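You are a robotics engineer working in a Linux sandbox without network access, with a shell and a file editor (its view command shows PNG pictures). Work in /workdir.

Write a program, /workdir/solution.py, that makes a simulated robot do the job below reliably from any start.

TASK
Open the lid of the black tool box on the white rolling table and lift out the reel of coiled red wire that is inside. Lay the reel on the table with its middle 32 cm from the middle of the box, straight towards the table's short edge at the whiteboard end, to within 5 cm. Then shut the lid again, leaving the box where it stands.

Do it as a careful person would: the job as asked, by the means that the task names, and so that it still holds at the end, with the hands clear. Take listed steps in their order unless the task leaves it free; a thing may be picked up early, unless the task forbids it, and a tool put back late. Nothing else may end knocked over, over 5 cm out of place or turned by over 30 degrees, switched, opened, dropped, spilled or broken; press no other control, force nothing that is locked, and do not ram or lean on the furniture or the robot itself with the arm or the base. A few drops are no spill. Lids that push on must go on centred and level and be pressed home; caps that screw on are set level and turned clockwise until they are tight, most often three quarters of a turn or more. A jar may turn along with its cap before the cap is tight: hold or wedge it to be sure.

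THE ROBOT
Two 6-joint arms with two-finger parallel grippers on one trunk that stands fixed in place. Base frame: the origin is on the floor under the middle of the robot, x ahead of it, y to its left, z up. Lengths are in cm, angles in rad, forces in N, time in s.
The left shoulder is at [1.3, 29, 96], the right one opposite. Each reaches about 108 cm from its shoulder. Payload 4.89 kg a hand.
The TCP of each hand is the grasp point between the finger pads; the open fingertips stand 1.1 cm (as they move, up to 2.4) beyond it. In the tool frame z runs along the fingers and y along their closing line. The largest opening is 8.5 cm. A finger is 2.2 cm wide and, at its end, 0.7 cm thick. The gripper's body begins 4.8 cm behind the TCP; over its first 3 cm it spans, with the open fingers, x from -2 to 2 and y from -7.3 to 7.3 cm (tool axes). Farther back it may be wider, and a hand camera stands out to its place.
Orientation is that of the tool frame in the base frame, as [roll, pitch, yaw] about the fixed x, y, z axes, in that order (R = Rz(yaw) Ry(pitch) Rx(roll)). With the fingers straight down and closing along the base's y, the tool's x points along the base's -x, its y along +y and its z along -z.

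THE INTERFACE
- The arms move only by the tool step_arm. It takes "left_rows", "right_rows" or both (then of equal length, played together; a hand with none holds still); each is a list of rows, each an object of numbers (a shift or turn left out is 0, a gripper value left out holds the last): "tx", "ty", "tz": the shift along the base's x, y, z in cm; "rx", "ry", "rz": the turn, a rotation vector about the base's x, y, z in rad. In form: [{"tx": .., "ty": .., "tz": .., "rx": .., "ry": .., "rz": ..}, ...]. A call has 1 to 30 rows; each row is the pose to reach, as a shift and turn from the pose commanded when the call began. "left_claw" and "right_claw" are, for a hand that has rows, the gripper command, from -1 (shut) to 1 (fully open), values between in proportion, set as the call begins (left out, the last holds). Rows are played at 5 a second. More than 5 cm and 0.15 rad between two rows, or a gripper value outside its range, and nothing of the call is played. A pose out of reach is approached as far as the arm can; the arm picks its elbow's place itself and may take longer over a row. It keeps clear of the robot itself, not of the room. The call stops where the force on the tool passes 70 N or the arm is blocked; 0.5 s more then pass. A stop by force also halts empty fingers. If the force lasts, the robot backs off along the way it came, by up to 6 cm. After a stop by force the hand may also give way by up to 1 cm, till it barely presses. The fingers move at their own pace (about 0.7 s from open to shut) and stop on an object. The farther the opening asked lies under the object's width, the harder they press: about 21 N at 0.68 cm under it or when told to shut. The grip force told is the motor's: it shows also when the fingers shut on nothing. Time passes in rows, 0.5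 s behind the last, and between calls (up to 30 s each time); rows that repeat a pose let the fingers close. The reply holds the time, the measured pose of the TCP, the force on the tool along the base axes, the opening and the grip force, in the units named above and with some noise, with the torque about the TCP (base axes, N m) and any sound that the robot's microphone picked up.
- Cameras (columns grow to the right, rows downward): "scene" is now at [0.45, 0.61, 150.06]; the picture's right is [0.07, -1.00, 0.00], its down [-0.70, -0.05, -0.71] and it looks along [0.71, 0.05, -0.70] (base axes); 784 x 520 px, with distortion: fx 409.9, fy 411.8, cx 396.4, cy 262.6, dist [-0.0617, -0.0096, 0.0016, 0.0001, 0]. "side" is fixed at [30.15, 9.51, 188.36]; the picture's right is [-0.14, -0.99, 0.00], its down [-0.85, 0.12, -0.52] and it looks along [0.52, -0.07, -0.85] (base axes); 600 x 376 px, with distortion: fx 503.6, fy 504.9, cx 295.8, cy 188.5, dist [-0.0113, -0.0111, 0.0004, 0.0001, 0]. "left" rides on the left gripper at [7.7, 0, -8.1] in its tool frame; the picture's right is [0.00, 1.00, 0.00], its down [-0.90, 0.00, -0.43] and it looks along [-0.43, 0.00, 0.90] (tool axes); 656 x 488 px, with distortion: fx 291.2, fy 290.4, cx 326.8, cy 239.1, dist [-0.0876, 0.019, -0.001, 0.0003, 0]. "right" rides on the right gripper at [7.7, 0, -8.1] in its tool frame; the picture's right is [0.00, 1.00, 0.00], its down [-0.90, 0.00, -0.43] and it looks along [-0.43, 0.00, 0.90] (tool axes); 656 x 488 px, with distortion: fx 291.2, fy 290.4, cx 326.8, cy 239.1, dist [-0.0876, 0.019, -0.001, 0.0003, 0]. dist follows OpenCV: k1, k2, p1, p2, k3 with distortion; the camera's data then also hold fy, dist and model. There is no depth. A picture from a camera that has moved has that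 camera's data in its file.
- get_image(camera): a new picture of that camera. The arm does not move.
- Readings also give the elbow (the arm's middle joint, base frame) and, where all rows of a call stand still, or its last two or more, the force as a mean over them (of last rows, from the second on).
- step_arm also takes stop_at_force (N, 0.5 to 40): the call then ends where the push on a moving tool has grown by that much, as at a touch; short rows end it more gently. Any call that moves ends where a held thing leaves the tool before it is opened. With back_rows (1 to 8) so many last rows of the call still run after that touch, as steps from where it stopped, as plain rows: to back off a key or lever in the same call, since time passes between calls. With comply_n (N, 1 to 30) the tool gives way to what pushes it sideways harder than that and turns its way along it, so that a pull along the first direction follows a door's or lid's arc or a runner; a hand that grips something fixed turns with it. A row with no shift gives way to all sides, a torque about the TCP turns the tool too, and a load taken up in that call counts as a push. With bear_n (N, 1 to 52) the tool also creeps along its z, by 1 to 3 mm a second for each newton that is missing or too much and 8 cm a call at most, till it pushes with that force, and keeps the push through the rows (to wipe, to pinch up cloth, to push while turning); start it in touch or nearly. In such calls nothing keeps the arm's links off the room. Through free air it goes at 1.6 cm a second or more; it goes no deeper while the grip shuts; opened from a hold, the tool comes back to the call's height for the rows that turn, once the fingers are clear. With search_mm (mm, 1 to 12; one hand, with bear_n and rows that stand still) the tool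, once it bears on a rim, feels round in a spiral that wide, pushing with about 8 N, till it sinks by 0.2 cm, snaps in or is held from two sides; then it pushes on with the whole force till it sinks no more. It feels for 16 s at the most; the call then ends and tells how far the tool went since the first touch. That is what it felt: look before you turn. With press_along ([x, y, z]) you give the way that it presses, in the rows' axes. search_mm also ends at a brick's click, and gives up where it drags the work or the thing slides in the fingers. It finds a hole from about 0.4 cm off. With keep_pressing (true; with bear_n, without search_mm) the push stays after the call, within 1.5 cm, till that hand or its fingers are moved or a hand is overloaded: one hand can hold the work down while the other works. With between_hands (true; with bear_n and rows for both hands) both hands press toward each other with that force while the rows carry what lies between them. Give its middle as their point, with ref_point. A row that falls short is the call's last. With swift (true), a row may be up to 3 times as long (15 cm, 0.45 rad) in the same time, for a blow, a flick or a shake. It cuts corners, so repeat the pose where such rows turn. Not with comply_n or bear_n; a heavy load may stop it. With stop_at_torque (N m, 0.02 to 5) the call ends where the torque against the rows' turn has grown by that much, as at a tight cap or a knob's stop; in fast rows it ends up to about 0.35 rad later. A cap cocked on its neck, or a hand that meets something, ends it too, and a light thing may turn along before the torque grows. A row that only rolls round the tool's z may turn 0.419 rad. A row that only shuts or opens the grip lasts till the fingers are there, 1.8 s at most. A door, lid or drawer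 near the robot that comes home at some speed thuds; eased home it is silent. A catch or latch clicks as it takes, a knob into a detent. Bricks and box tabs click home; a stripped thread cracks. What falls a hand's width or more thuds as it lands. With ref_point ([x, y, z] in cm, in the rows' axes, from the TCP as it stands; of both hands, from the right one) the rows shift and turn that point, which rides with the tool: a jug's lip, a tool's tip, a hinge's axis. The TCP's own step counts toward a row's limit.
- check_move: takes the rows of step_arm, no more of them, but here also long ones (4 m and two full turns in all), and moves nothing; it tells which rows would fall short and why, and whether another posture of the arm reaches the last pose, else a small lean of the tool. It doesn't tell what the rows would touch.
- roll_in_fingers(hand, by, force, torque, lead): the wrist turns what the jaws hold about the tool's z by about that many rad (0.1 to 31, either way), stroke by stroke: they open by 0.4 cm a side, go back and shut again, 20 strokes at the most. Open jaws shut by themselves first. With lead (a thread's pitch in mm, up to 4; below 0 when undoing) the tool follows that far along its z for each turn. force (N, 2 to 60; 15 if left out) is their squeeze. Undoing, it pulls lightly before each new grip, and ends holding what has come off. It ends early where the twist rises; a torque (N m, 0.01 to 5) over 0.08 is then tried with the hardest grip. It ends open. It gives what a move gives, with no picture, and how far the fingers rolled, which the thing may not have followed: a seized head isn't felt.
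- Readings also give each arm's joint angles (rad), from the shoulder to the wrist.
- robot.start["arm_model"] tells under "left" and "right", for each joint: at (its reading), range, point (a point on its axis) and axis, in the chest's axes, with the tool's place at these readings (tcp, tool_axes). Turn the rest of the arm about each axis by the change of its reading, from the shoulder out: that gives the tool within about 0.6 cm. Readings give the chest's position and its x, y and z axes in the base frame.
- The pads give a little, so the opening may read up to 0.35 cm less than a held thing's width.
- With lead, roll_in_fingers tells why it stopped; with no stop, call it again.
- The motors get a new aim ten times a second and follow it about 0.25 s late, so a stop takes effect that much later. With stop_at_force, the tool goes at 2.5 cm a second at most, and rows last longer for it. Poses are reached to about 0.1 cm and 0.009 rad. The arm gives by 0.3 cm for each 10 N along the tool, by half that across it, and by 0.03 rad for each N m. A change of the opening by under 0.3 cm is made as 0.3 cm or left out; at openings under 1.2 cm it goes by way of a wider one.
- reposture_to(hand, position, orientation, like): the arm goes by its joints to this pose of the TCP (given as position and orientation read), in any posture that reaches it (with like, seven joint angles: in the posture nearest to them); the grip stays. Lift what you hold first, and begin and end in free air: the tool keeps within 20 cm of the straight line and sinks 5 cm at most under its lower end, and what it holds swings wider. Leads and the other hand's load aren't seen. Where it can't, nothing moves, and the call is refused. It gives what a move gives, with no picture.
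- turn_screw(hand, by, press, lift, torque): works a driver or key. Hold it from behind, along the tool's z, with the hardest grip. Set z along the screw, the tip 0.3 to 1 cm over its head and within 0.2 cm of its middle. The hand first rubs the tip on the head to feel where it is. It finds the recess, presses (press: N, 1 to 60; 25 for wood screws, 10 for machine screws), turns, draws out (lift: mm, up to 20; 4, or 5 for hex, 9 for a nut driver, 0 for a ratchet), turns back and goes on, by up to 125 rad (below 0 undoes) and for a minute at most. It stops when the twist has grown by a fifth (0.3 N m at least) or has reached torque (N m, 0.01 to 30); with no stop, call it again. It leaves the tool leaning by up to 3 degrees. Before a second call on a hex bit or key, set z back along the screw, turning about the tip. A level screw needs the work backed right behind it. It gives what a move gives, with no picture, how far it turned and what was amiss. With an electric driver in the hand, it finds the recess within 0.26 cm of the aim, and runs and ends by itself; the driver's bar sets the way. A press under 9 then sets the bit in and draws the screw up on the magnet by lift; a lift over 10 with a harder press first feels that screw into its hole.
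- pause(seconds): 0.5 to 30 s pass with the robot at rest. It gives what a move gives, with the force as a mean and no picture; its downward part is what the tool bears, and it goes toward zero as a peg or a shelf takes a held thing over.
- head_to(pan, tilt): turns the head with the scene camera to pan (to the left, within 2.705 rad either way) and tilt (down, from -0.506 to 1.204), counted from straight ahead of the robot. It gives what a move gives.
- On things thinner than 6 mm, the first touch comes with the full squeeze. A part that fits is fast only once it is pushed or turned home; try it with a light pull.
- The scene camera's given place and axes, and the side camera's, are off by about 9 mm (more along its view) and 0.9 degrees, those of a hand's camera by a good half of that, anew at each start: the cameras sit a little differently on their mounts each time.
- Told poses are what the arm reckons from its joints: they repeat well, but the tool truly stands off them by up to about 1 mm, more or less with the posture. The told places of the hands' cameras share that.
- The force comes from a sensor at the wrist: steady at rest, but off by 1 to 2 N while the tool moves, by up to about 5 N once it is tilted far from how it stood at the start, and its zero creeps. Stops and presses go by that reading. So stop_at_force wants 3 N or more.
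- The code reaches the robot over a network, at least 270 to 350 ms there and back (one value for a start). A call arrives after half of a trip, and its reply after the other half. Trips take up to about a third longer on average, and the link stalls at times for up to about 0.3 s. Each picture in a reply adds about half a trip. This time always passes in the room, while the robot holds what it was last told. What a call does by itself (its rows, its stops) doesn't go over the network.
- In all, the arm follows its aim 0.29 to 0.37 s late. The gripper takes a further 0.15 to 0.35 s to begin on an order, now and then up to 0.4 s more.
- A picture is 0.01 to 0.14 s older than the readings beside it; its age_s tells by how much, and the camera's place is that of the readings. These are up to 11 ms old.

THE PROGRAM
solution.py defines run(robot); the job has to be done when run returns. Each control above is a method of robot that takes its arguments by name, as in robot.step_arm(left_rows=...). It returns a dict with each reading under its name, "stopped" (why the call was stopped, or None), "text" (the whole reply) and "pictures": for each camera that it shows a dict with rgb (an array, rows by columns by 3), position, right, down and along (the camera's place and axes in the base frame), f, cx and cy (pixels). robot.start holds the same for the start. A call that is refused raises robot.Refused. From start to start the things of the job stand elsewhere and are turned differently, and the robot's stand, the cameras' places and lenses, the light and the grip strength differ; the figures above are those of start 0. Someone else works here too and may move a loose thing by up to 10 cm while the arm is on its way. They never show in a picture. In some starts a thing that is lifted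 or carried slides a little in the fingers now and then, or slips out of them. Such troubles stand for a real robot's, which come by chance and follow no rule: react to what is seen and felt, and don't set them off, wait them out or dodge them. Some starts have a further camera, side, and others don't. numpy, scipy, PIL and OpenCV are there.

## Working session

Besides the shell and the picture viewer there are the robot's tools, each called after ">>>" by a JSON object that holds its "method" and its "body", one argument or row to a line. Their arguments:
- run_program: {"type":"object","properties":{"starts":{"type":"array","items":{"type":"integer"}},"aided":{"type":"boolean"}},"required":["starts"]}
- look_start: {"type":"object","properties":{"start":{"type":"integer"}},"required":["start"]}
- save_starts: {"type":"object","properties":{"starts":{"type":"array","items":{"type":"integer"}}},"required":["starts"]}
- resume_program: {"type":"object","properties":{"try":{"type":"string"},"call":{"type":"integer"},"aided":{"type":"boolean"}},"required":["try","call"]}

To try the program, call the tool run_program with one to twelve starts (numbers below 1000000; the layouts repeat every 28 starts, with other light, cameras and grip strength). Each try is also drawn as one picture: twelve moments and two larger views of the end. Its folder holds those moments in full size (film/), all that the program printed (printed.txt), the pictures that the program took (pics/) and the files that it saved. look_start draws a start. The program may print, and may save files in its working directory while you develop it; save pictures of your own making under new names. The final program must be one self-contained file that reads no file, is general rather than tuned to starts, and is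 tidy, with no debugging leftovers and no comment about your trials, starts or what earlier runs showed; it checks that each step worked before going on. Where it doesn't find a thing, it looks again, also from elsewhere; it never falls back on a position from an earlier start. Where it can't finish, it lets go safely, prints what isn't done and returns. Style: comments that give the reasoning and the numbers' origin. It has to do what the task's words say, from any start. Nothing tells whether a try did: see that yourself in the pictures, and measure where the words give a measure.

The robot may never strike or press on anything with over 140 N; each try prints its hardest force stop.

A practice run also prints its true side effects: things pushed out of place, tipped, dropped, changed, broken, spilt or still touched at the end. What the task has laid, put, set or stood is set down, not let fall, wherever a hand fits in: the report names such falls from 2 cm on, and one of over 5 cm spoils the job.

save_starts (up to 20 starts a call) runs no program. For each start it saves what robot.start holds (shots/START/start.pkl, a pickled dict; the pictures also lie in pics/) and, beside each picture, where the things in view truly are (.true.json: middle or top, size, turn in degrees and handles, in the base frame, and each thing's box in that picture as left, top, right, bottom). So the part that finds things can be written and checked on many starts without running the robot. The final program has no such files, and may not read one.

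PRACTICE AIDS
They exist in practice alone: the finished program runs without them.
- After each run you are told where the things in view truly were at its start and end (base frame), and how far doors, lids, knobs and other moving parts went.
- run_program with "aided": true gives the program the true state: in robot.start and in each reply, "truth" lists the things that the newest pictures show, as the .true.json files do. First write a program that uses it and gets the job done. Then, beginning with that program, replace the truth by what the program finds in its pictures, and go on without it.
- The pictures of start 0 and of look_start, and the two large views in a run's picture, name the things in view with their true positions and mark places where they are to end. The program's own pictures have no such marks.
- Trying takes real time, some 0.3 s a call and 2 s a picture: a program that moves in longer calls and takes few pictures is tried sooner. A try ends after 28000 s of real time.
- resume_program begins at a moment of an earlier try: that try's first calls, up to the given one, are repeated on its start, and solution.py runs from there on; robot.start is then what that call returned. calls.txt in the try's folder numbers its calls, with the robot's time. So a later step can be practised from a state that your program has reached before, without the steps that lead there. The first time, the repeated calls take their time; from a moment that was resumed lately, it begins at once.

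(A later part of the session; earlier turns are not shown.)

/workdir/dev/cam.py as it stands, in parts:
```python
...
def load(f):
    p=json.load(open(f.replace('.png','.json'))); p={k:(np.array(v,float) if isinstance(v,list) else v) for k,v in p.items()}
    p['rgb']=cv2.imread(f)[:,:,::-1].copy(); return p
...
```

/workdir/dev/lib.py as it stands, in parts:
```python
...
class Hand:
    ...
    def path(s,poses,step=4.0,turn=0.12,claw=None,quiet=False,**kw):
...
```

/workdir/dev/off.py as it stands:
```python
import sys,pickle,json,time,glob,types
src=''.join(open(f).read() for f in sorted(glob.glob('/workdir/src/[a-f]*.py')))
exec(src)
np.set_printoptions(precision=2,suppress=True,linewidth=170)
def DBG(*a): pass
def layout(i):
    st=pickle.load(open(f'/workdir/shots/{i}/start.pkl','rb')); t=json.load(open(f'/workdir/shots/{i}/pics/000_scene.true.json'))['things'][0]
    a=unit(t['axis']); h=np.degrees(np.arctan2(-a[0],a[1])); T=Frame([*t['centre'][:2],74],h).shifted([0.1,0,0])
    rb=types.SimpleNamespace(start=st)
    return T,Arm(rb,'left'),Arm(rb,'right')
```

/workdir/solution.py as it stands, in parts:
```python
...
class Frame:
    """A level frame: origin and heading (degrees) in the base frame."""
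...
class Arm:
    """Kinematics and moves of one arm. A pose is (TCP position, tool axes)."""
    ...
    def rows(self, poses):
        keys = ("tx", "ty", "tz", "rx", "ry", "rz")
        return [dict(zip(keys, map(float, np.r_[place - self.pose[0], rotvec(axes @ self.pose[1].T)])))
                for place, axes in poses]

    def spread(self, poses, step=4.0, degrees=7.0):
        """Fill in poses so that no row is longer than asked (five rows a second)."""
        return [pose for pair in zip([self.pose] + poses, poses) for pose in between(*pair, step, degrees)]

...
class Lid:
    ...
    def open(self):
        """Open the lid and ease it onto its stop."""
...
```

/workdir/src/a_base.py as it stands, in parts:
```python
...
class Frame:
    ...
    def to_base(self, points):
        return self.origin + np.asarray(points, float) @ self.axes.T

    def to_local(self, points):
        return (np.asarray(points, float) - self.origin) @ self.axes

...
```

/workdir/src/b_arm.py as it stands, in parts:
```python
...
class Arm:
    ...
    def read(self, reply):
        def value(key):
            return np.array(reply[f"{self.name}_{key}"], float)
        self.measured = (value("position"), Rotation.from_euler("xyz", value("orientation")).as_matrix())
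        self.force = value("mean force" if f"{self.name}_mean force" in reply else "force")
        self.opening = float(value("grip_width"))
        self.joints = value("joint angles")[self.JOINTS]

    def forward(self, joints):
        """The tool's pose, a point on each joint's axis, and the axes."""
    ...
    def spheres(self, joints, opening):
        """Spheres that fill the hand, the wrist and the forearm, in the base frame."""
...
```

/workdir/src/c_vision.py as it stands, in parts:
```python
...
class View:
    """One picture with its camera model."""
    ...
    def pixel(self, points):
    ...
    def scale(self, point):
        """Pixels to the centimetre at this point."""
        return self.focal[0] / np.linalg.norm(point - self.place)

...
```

View /tmp/m.png

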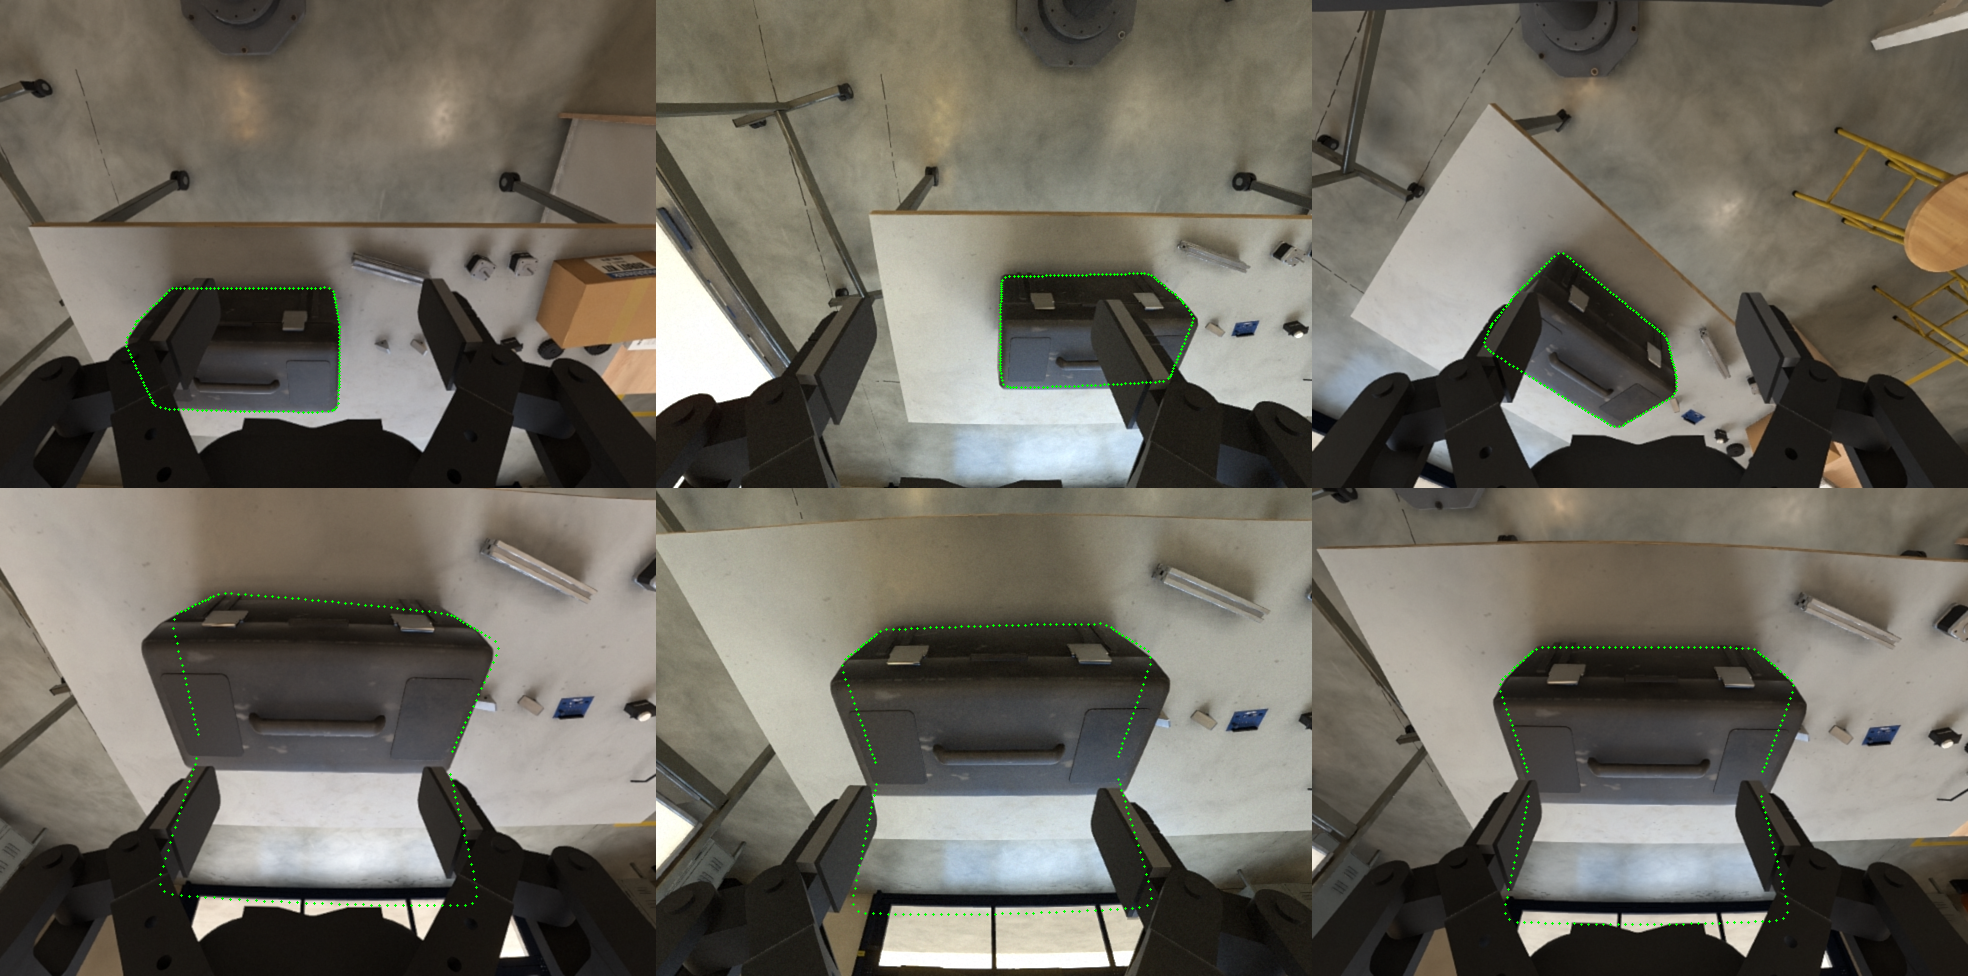

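View /workdir/runs/017_start8/film.png

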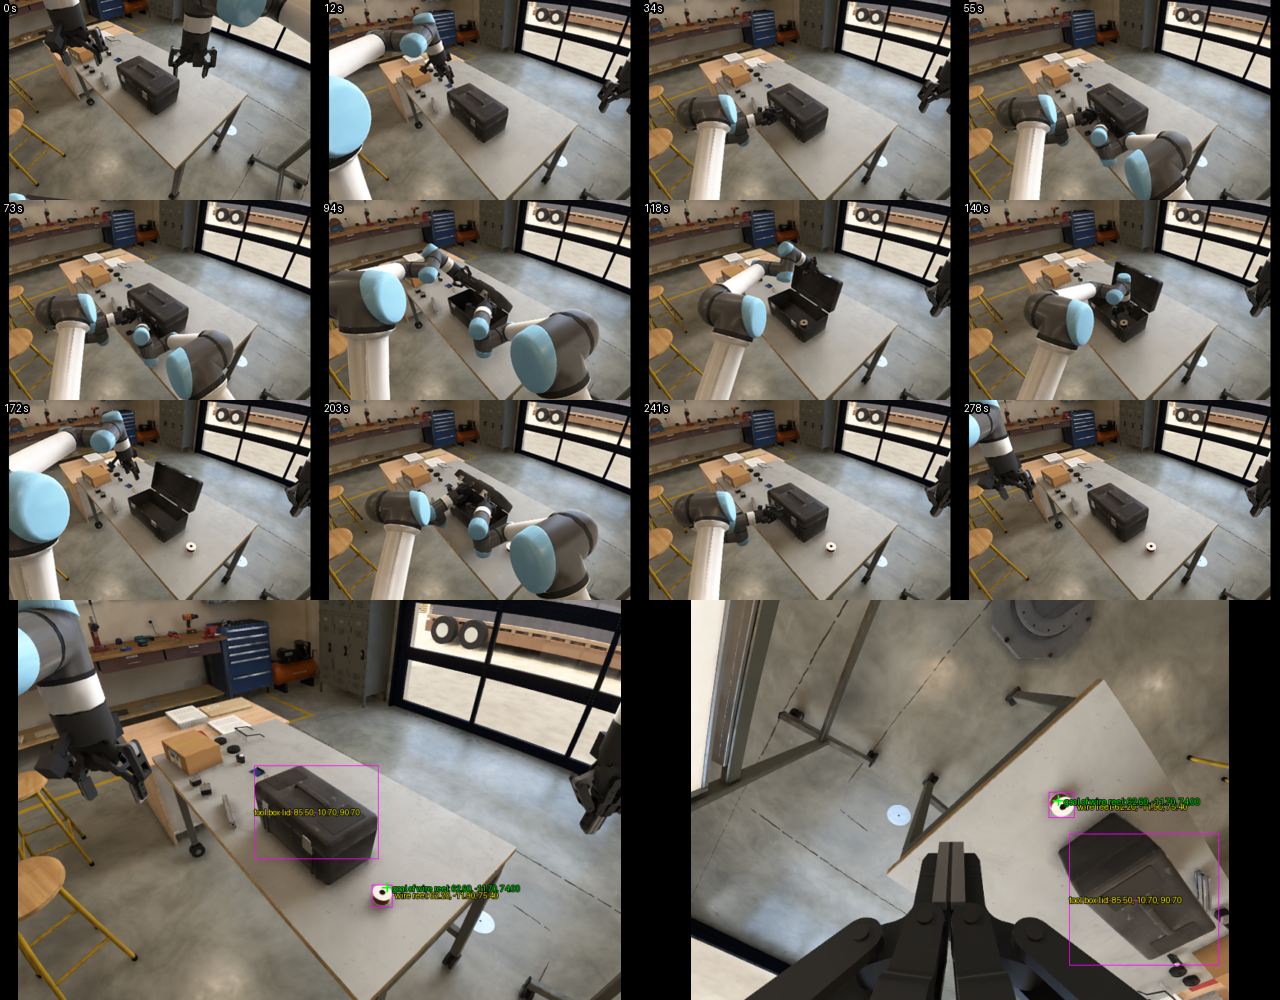

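```bash
cd /workdir && ls runs/017_start8/film; cat > dev/r3.py <<'EOF'
def run(robot):
    print(robot.start['text'])
    for c in ('side','scene','left','right'): robot.get_image(camera=c)
    import pickle; pickle.dump({k:v for k,v in robot.start.items() if k!='pictures'},open('state.pkl','wb'))
EOF
cp dev/r3.py solution.py
```

```text
00_0s.png
01_12s.png
02_34s.png
03_55s.png
04_73s.png
05_94s.png
06_118s.png
07_140s.png
08_172s.png
09_203s.png
10_241s.png
11_278s.png
```

>>> {"method": "resume_program", "body": {
  "try": "017_start8",
  "call": 25,
  "aided": true
}}

```text
start 8: the program ran to its end; ended at 60 s after 4 calls; force stops 0; side effects: tool box is still touched; tool box lid is still touched; picture: runs/018_start8/film.png
truly, at the start (base frame, cm): tool box lid middle [85.2, 11.0, 90.7], turned to -0.0 degrees (shut 0.0, open 105.0)
truly, at the end (base frame, cm): tool box lid middle [85.3, 10.9, 90.7], turned to -0.0 degrees (shut 0.0, open 105.0); tool box middle [85.3, 10.9, 80.1], turned -135.0 degrees; aluminium profile middle [96.3, 44.2, 77.0], turned -152.0 degrees; aluminium profile middle [96.4, 44.3, 75.0], turned -152.0 degrees; corner bracket middle [113.1, 27.7, 75.6], turned -110.0 degrees; rolling table middle [113.2, 19.7, 39.5], turned -135.0 degrees
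truly, parts that move: tool box lid turns from 0 (shut) to 105 (open) degrees: -0 at the start, -0 to -0 on the way, -0 at the end
time_s: 57.6
left_position: [76.53, 20.53, 87.09]
left_orientation: [1.567, -0.002, 0.522]
left_force: [0.5, 0.7, 1.6]
left_ft_torque: [-0.09, -0.11, 0.01]
left_grip_width: 0.79
left_gripper_force: 35.0
left_joint angles: [-0.222, 1.185, 0.0, 1.489, 4.257, 0.298, -1.56]
left_elbow: [44.6, 49.99, 112.01]
right_position: [75.57, 18.41, 77.99]
right_orientation: [2.164, 0.222, 1.89]
right_force: [-7.3, 2.0, -0.9]
right_ft_torque: [0.22, -0.36, 0.29]
right_grip_width: 0.0
right_gripper_force: 25.4
right_joint angles: [0.675, 1.227, 0.0, 1.108, 3.266, 1.986, 1.599]
right_elbow: [36.8, -16.39, 110.3]
right joints allow a turn about the tool's z of: [1.396, -4.538]
the right forearm leant on something, up to 7 N
chest position: [-0.02, 0.03, 96.03]
chest axes: [[1.0, 0.0001, 0.0001], [-0.0001, 1.0, -0.0001], [-0.0001, 0.0001, 1.0]]
head pan, tilt: [0.099, 0.649]
```

```bash
cd /workdir && ls runs/018_start8 runs/018_start8/pics; cat > /tmp/t.py <<'EOF'
exec(open('/workdir/dev/off.py').read())
sys.path.insert(0,'dev'); from cam import load
box,L,R=layout(8)
st=pickle.load(open('runs/018_start8/state.pkl','rb')); R.read(st); L.read(st)
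S=R.spheres(R.joints,0); print(np.c_[box.to_local(S[:,:3]),S[:,3]][20:32]); print(box.to_local(R.forward(R.joints)[1]), R.forward(R.joints)[2]@box.axes)
ims=[]
for f in sorted(glob.glob('runs/018_start8/pics/00[1-9]*.png')):
    p=load(f); v=View(p); im=p['rgb'][:,:,::-1].copy()
    if 'scene' in f or 'side' in f:
        c=v.pixel(box.to_base([-15,-15,8])).astype(int); s=5; x0,y0=max(c[0]-100,0),max(c[1]-75,0)
        im=cv2.resize(im[y0:y0+150,x0:x0+200],None,fx=s,fy=s,interpolation=cv2.INTER_CUBIC)
        for q in S[19:32]:
            cv2.circle(im,tuple(((v.pixel(q[:3])-[x0,y0]+.5)*s).astype(int).tolist()),int(q[3]*v.scale(q[:3])*s),(0,255,0),1)
    ims.append(cv2.resize(im,(1000,750)))
cv2.imwrite('/tmp/m.png',np.vstack([np.hstack(ims[:2]),np.hstack(ims[2:4])]))
EOF
python3 /tmp/t.py
```

```text
runs/018_start8:
calls.txt
film
film.png
pics
printed.txt
solution.py
state.pkl

runs/018_start8/pics:
035_side.json
035_side.png
036_scene.json
036_scene.png
037_left.json
037_left.png
038_right.json
038_right.png
[[-23.68 -18.02  17.14   3.9 ]
 [-24.88 -19.73  18.51   3.9 ]
 [-24.04 -20.53  14.05   4.2 ]
 [-24.3  -22.9   10.84   4.2 ]
 [-24.54 -24.98   8.04   4.2 ]
 [-20.65 -24.51   9.24   4.8 ]
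 [-16.86 -24.93   9.24   4.8 ]
 [-13.07 -25.35   9.24   4.8 ]
 [-10.54 -25.63   9.24   4.8 ]
 [-12.12 -28.31  11.95   4.8 ]
 [-12.52 -31.92  15.43   4.8 ]
 [-12.92 -35.54  18.92   4.8 ]]
[[-18.65 -93.47  22.03]
 [-32.37 -91.95  22.03]
 [-14.94 -53.63  36.36]
 [-11.81 -25.49   9.24]
 [-24.44 -24.09   9.24]
 [-18.96 -11.3   11.79]] [[ 0.    0.    1.  ]
 [-0.99  0.11  0.  ]
 [-0.99  0.11 -0.  ]
 [ 0.99 -0.11  0.  ]
 [-0.07 -0.59 -0.8 ]
 [ 0.48  0.69 -0.55]]Traceback (most recent call last):
  File "/tmp/t.py", line 15, in <module>
    cv2.imwrite('/tmp/m.png',np.vstack([np.hstack(ims[:2]),np.hstack(ims[2:4])]))
                                        ~~~~~~~~~^^^^^^^^^
    return _nx.concatenate(arrs, 1, dtype=dtype, casting=casting)
           ~~~~~~~~~~~~~~~^^^^^^^^^^^^^^^^^^^^^^^^^^^^^^^^^^^^^^^
ValueError: need at least one array to concatenate
```

View /tmp/m.png

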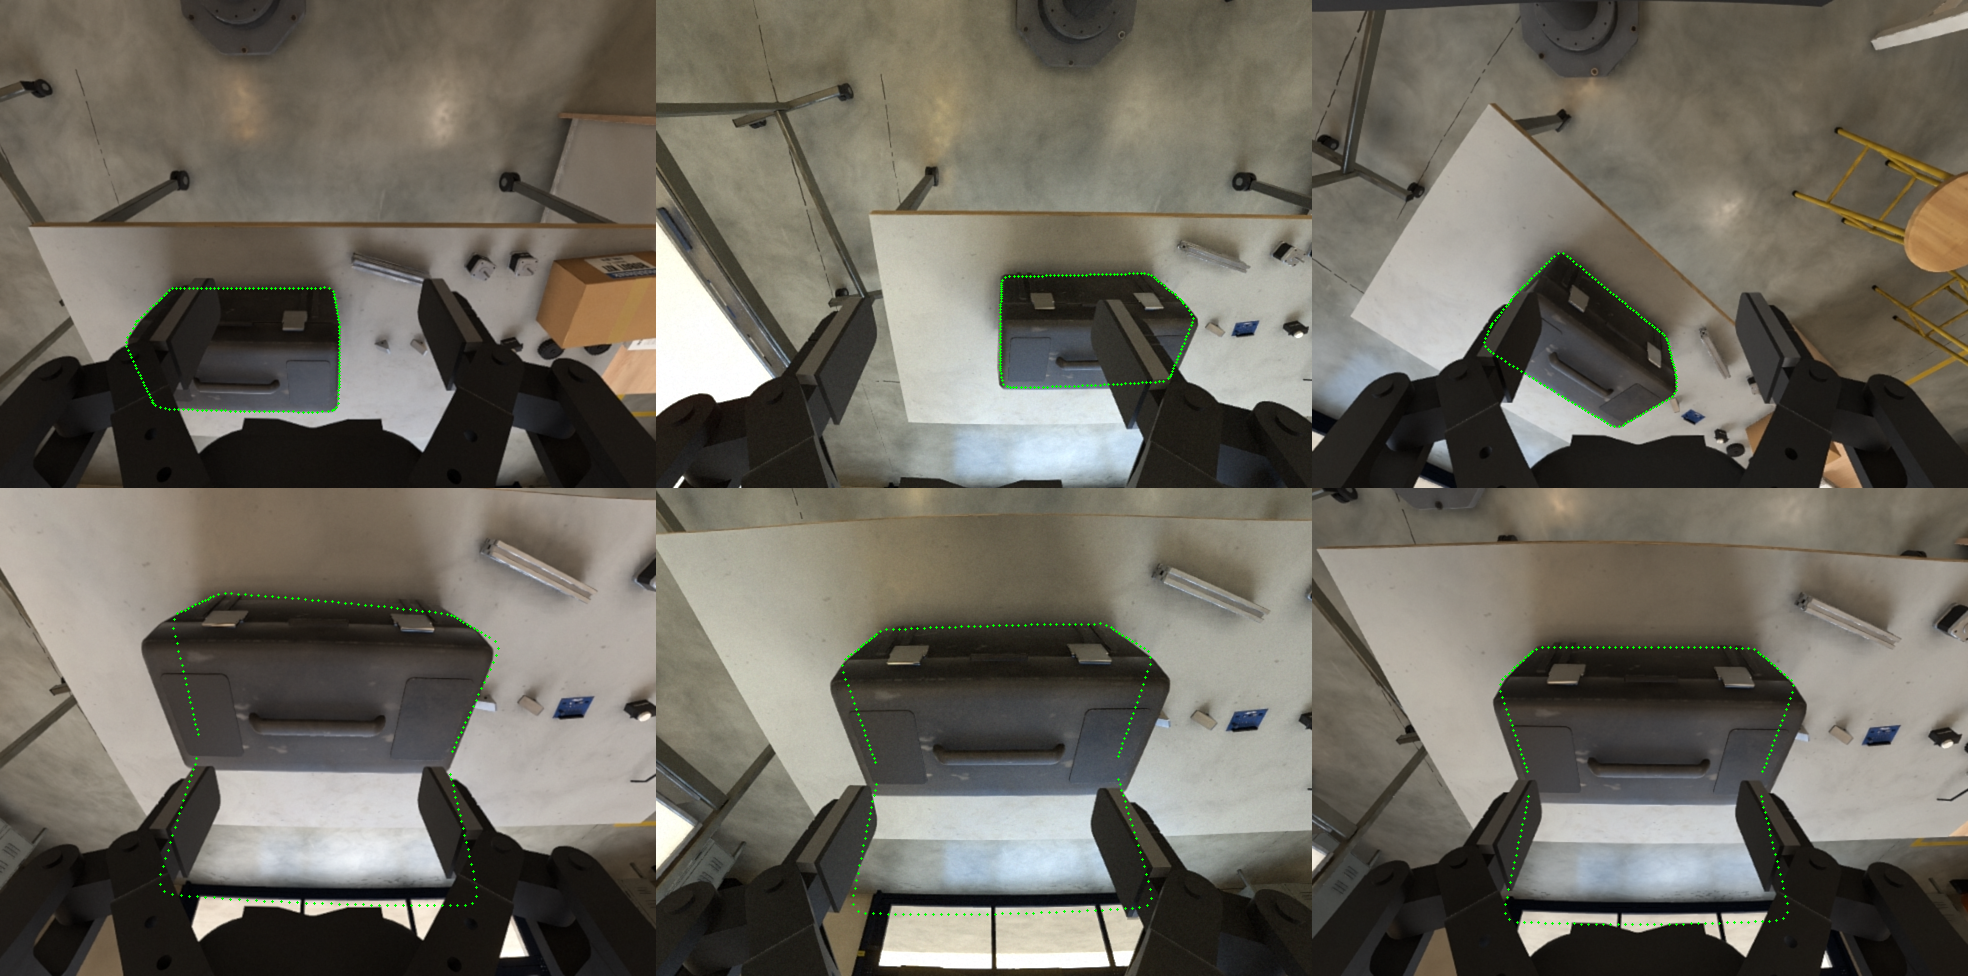

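```bash
cd /workdir && sed -i 's/00\[1-9\]\*/03*/' /tmp/t.py && python3 /tmp/t.py >/dev/null
```

```text
(no output)
```

View /tmp/m.png

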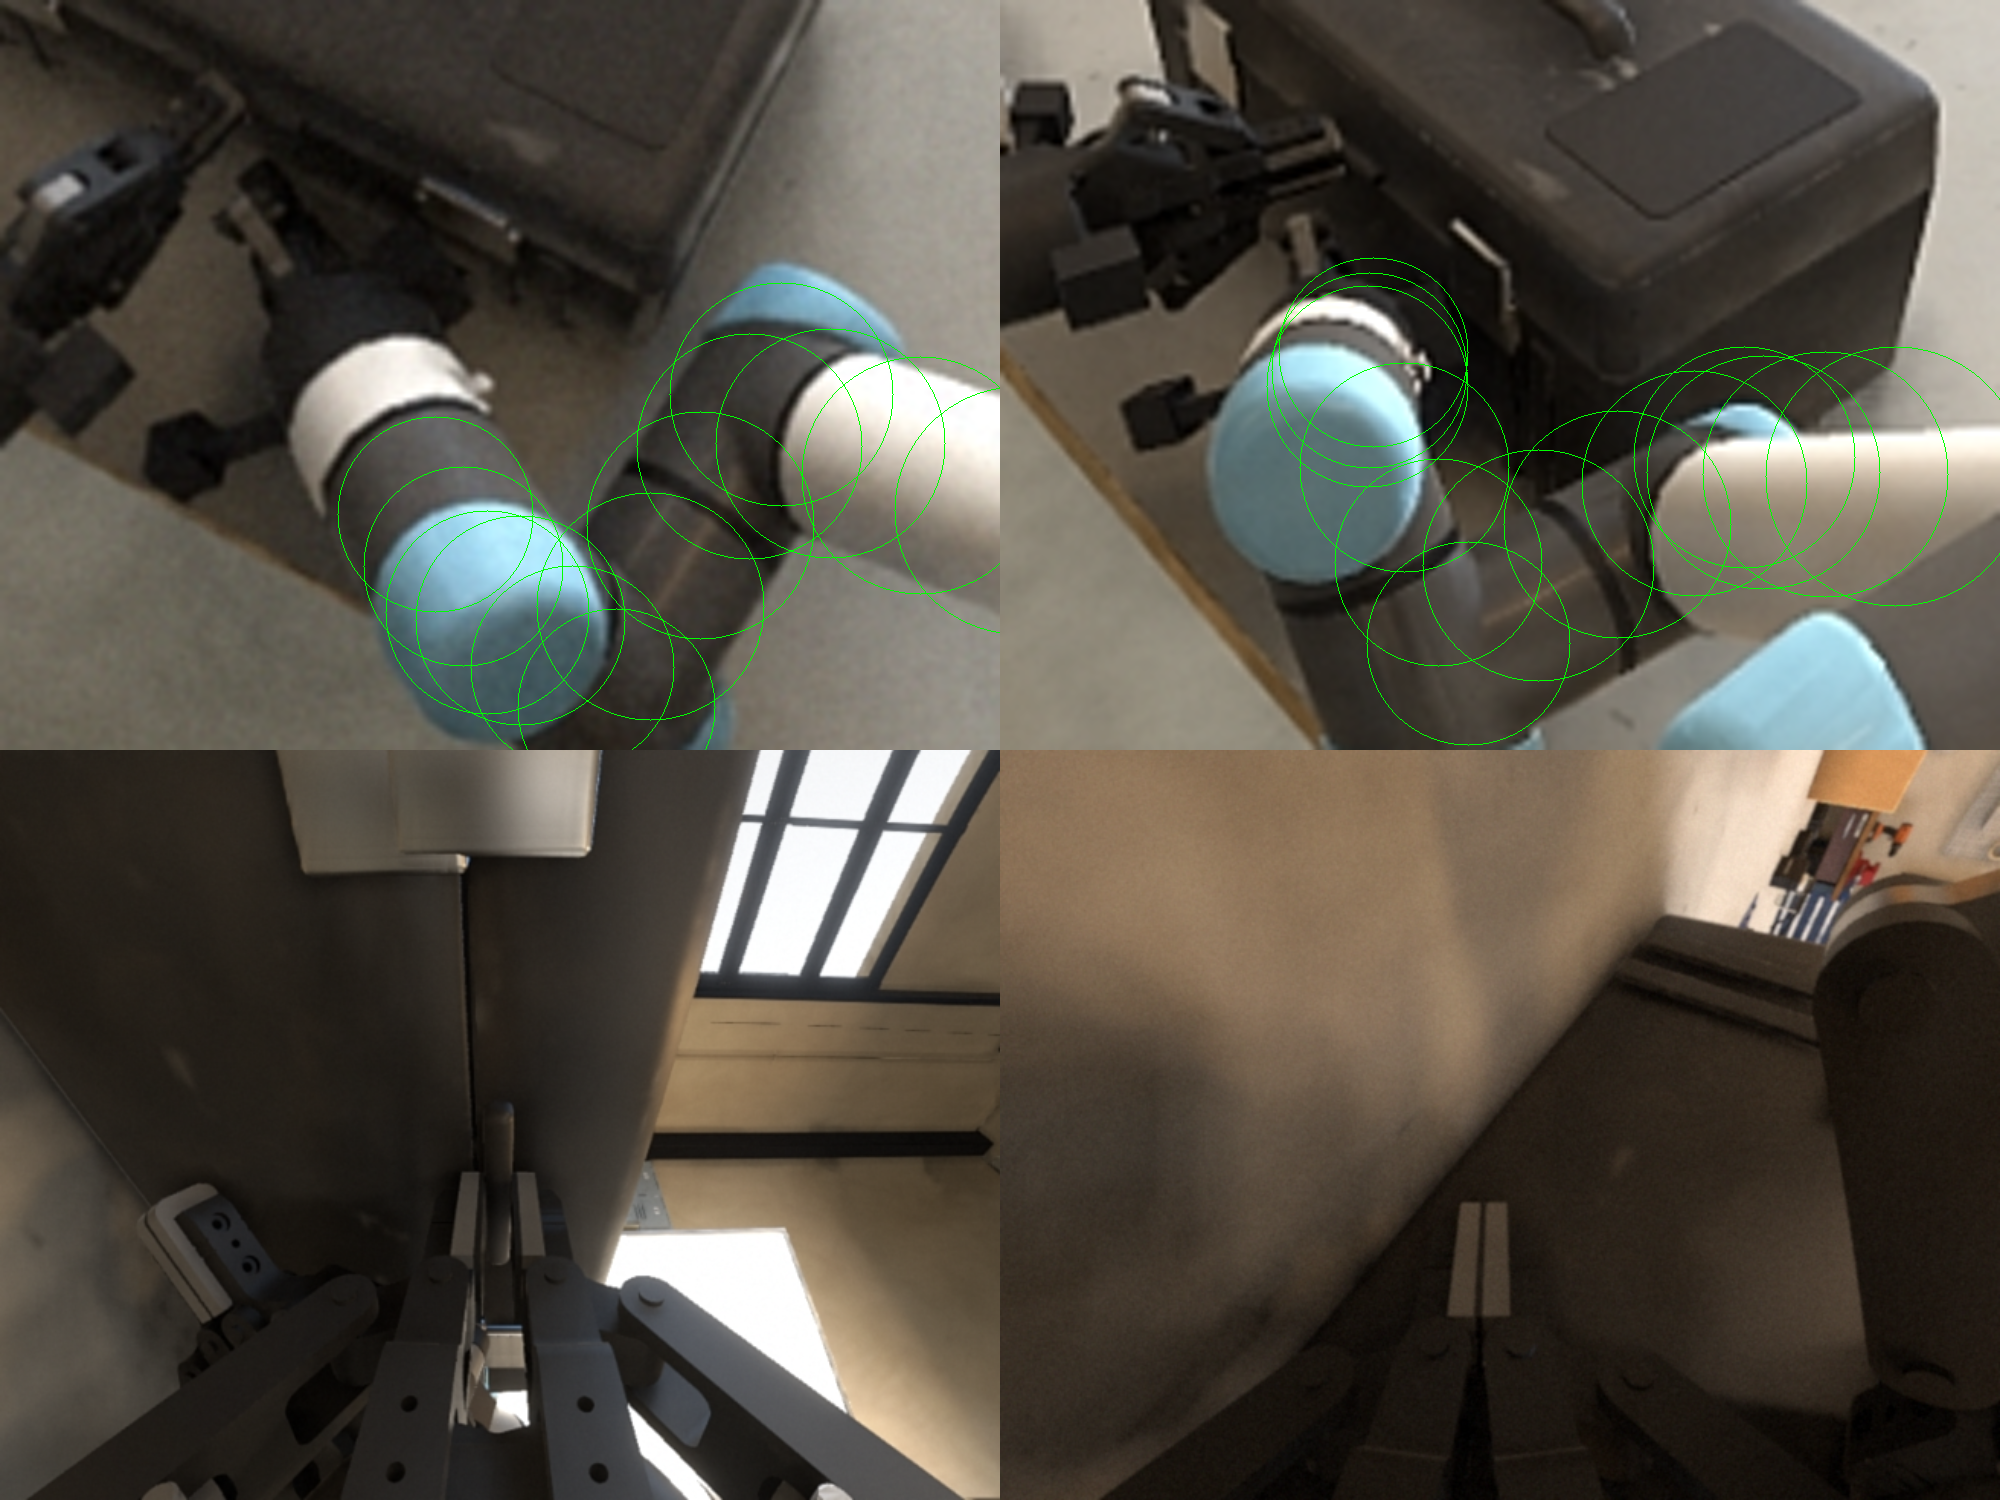

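```bash
cd /workdir && cat > dev/r3.py <<'EOF'
def run(robot):
    R=Arm(robot,'right'); box=Frame([85.3,10.9,74],-45); p0=R.pose
    def go(d):
        q=(p0[0]+box.axes@np.array(d,float),p0[1])
        r=robot.step_arm(right_rows=R.rows(R.spread([q],0.3)+[q]*3)); R.pose=q; R.read(r)
        r2=robot.step_arm(right_rows=R.rows([q]*3)); R.read(r2)
        print(d,[l for l in r['text'].split('\n') if 'leant' in l],[l for l in r2['text'].split('\n') if 'leant' in l],box.axes.T@R.force,box.axes.T@(R.measured[0]-q[0]))
    for d in ([0,0,0],[-.3,0,0],[-1,0,0],[-1,-1,0],[-.3,-1,0],[0,-1,0],[-.3,-1,0],[-1,0,1],[-.3,0,1],[0,0,1],[-1,0,0],[-1,.3,0],[-1,.6,0],[-1,.9,0],[-1,-1,0],[-1,-1,-.5],[-1,-1,-1],[-1,-1,-1.4],[-1,-1,-1.8]): go(d)
EOF
cat src/[a-e]*.py dev/dbg.py dev/r3.py > solution.py
```

```text
(no output)
```

>>> {"method": "resume_program", "body": {
  "try": "017_start8",
  "call": 25,
  "aided": true
}}

```text
start 8: the program ran to its end; ended at 125 s after 38 calls; force stops 0; side effects: tool box lid is still touched; picture: runs/019_start8/film.png
truly, at the start (base frame, cm): tool box lid middle [85.2, 11.0, 90.7], turned to -0.0 degrees (shut 0.0, open 105.0)
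truly, at the end (base frame, cm): tool box lid middle [85.5, 11.1, 90.7], turned to -0.0 degrees (shut 0.0, open 105.0); tool box middle [85.6, 11.0, 80.1], turned -134.0 degrees; aluminium profile middle [96.3, 44.2, 77.0], turned -152.0 degrees; aluminium profile middle [96.4, 44.3, 75.0], turned -152.0 degrees; corner bracket middle [113.1, 27.7, 75.6], turned -110.0 degrees; rolling table middle [113.2, 19.7, 39.5], turned -135.0 degrees
truly, parts that move: tool box lid turns from 0 (shut) to 105 (open) degrees: -0 at the start, -0 to -0 on the way, -0 at the end
[0, 0, 0] [] [] [-6.71 -3.95 -0.5 ] [0. 0. 0.]
[-0.3, 0, 0] [] [] [-1.2  -3.9  -0.44] [ 0.29 -0.01  0.  ]
[-1, 0, 0] [] [] [-0.23 -3.71 -0.46] [ 0.29 -0.04  0.03]
[-1, -1, 0] [] [] [-0.53 -3.64 -0.08] [ 0.22 -0.03 -0.01]
[-0.3, -1, 0] [] [] [-1.01 -3.7  -0.14] [ 0.24 -0.04 -0.01]
[0, -1, 0] [] [] [-5.11 -5.52 -0.1 ] [ 0.03 -0.06 -0.01]
[-0.3, -1, 0] [] [] [-0.78 -4.09 -0.39] [ 0.24 -0.04  0.  ]
[-1, 0, 1] [] [] [ 0.   -4.09 -0.54] [ 0.22 -0.01  0.03]
[-0.3, 0, 1] ['the right forearm leant on something, up to 5 N'] ['the right forearm leant on something, up to 5 N'] [-1.02 -3.75 -0.21] [ 0.19 -0.06  0.04]
[0, 0, 1] ['the right forearm leant on something, up to 6 N'] [] [-5.41 -4.31  0.66] [ 0.01 -0.04  0.02]
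[-1, 0, 0] [] [] [-0.24 -3.97  0.03] [ 0.2  -0.06  0.01]
[-1, 0.3, 0] [] [] [-0.55 -4.26 -0.26] [ 0.18 -0.05  0.03]
[-1, 0.6, 0] ['the right forearm leant on something, up to 5 N'] [] [-0.42 -4.2  -0.49] [ 0.16 -0.07  0.05]
[-1, 0.9, 0] ['the right forearm leant on something, up to 13 N'] ['the right forearm leant on something, up to 6 N'] [-0.57 -3.95 -0.45] [ 0.26 -0.1  -0.09]
[-1, -1, 0] ['the right forearm leant on something, up to 6 N'] [] [-0.87 -3.5  -0.35] [ 0.23 -0.05  0.01]
[-1, -1, -0.5] [] [] [-0.42 -3.92 -0.39] [ 0.24 -0.05 -0.04]
[-1, -1, -1] [] [] [-0.49 -3.75 -0.09] [ 0.21 -0.03 -0.01]
[-1, -1, -1.4] [] [] [-0.62 -4.05  0.01] [ 0.22 -0.02  0.01]
[-1, -1, -1.8] [] [] [-0.36 -4.01 -0.48] [ 0.23 -0.01 -0.05]
```

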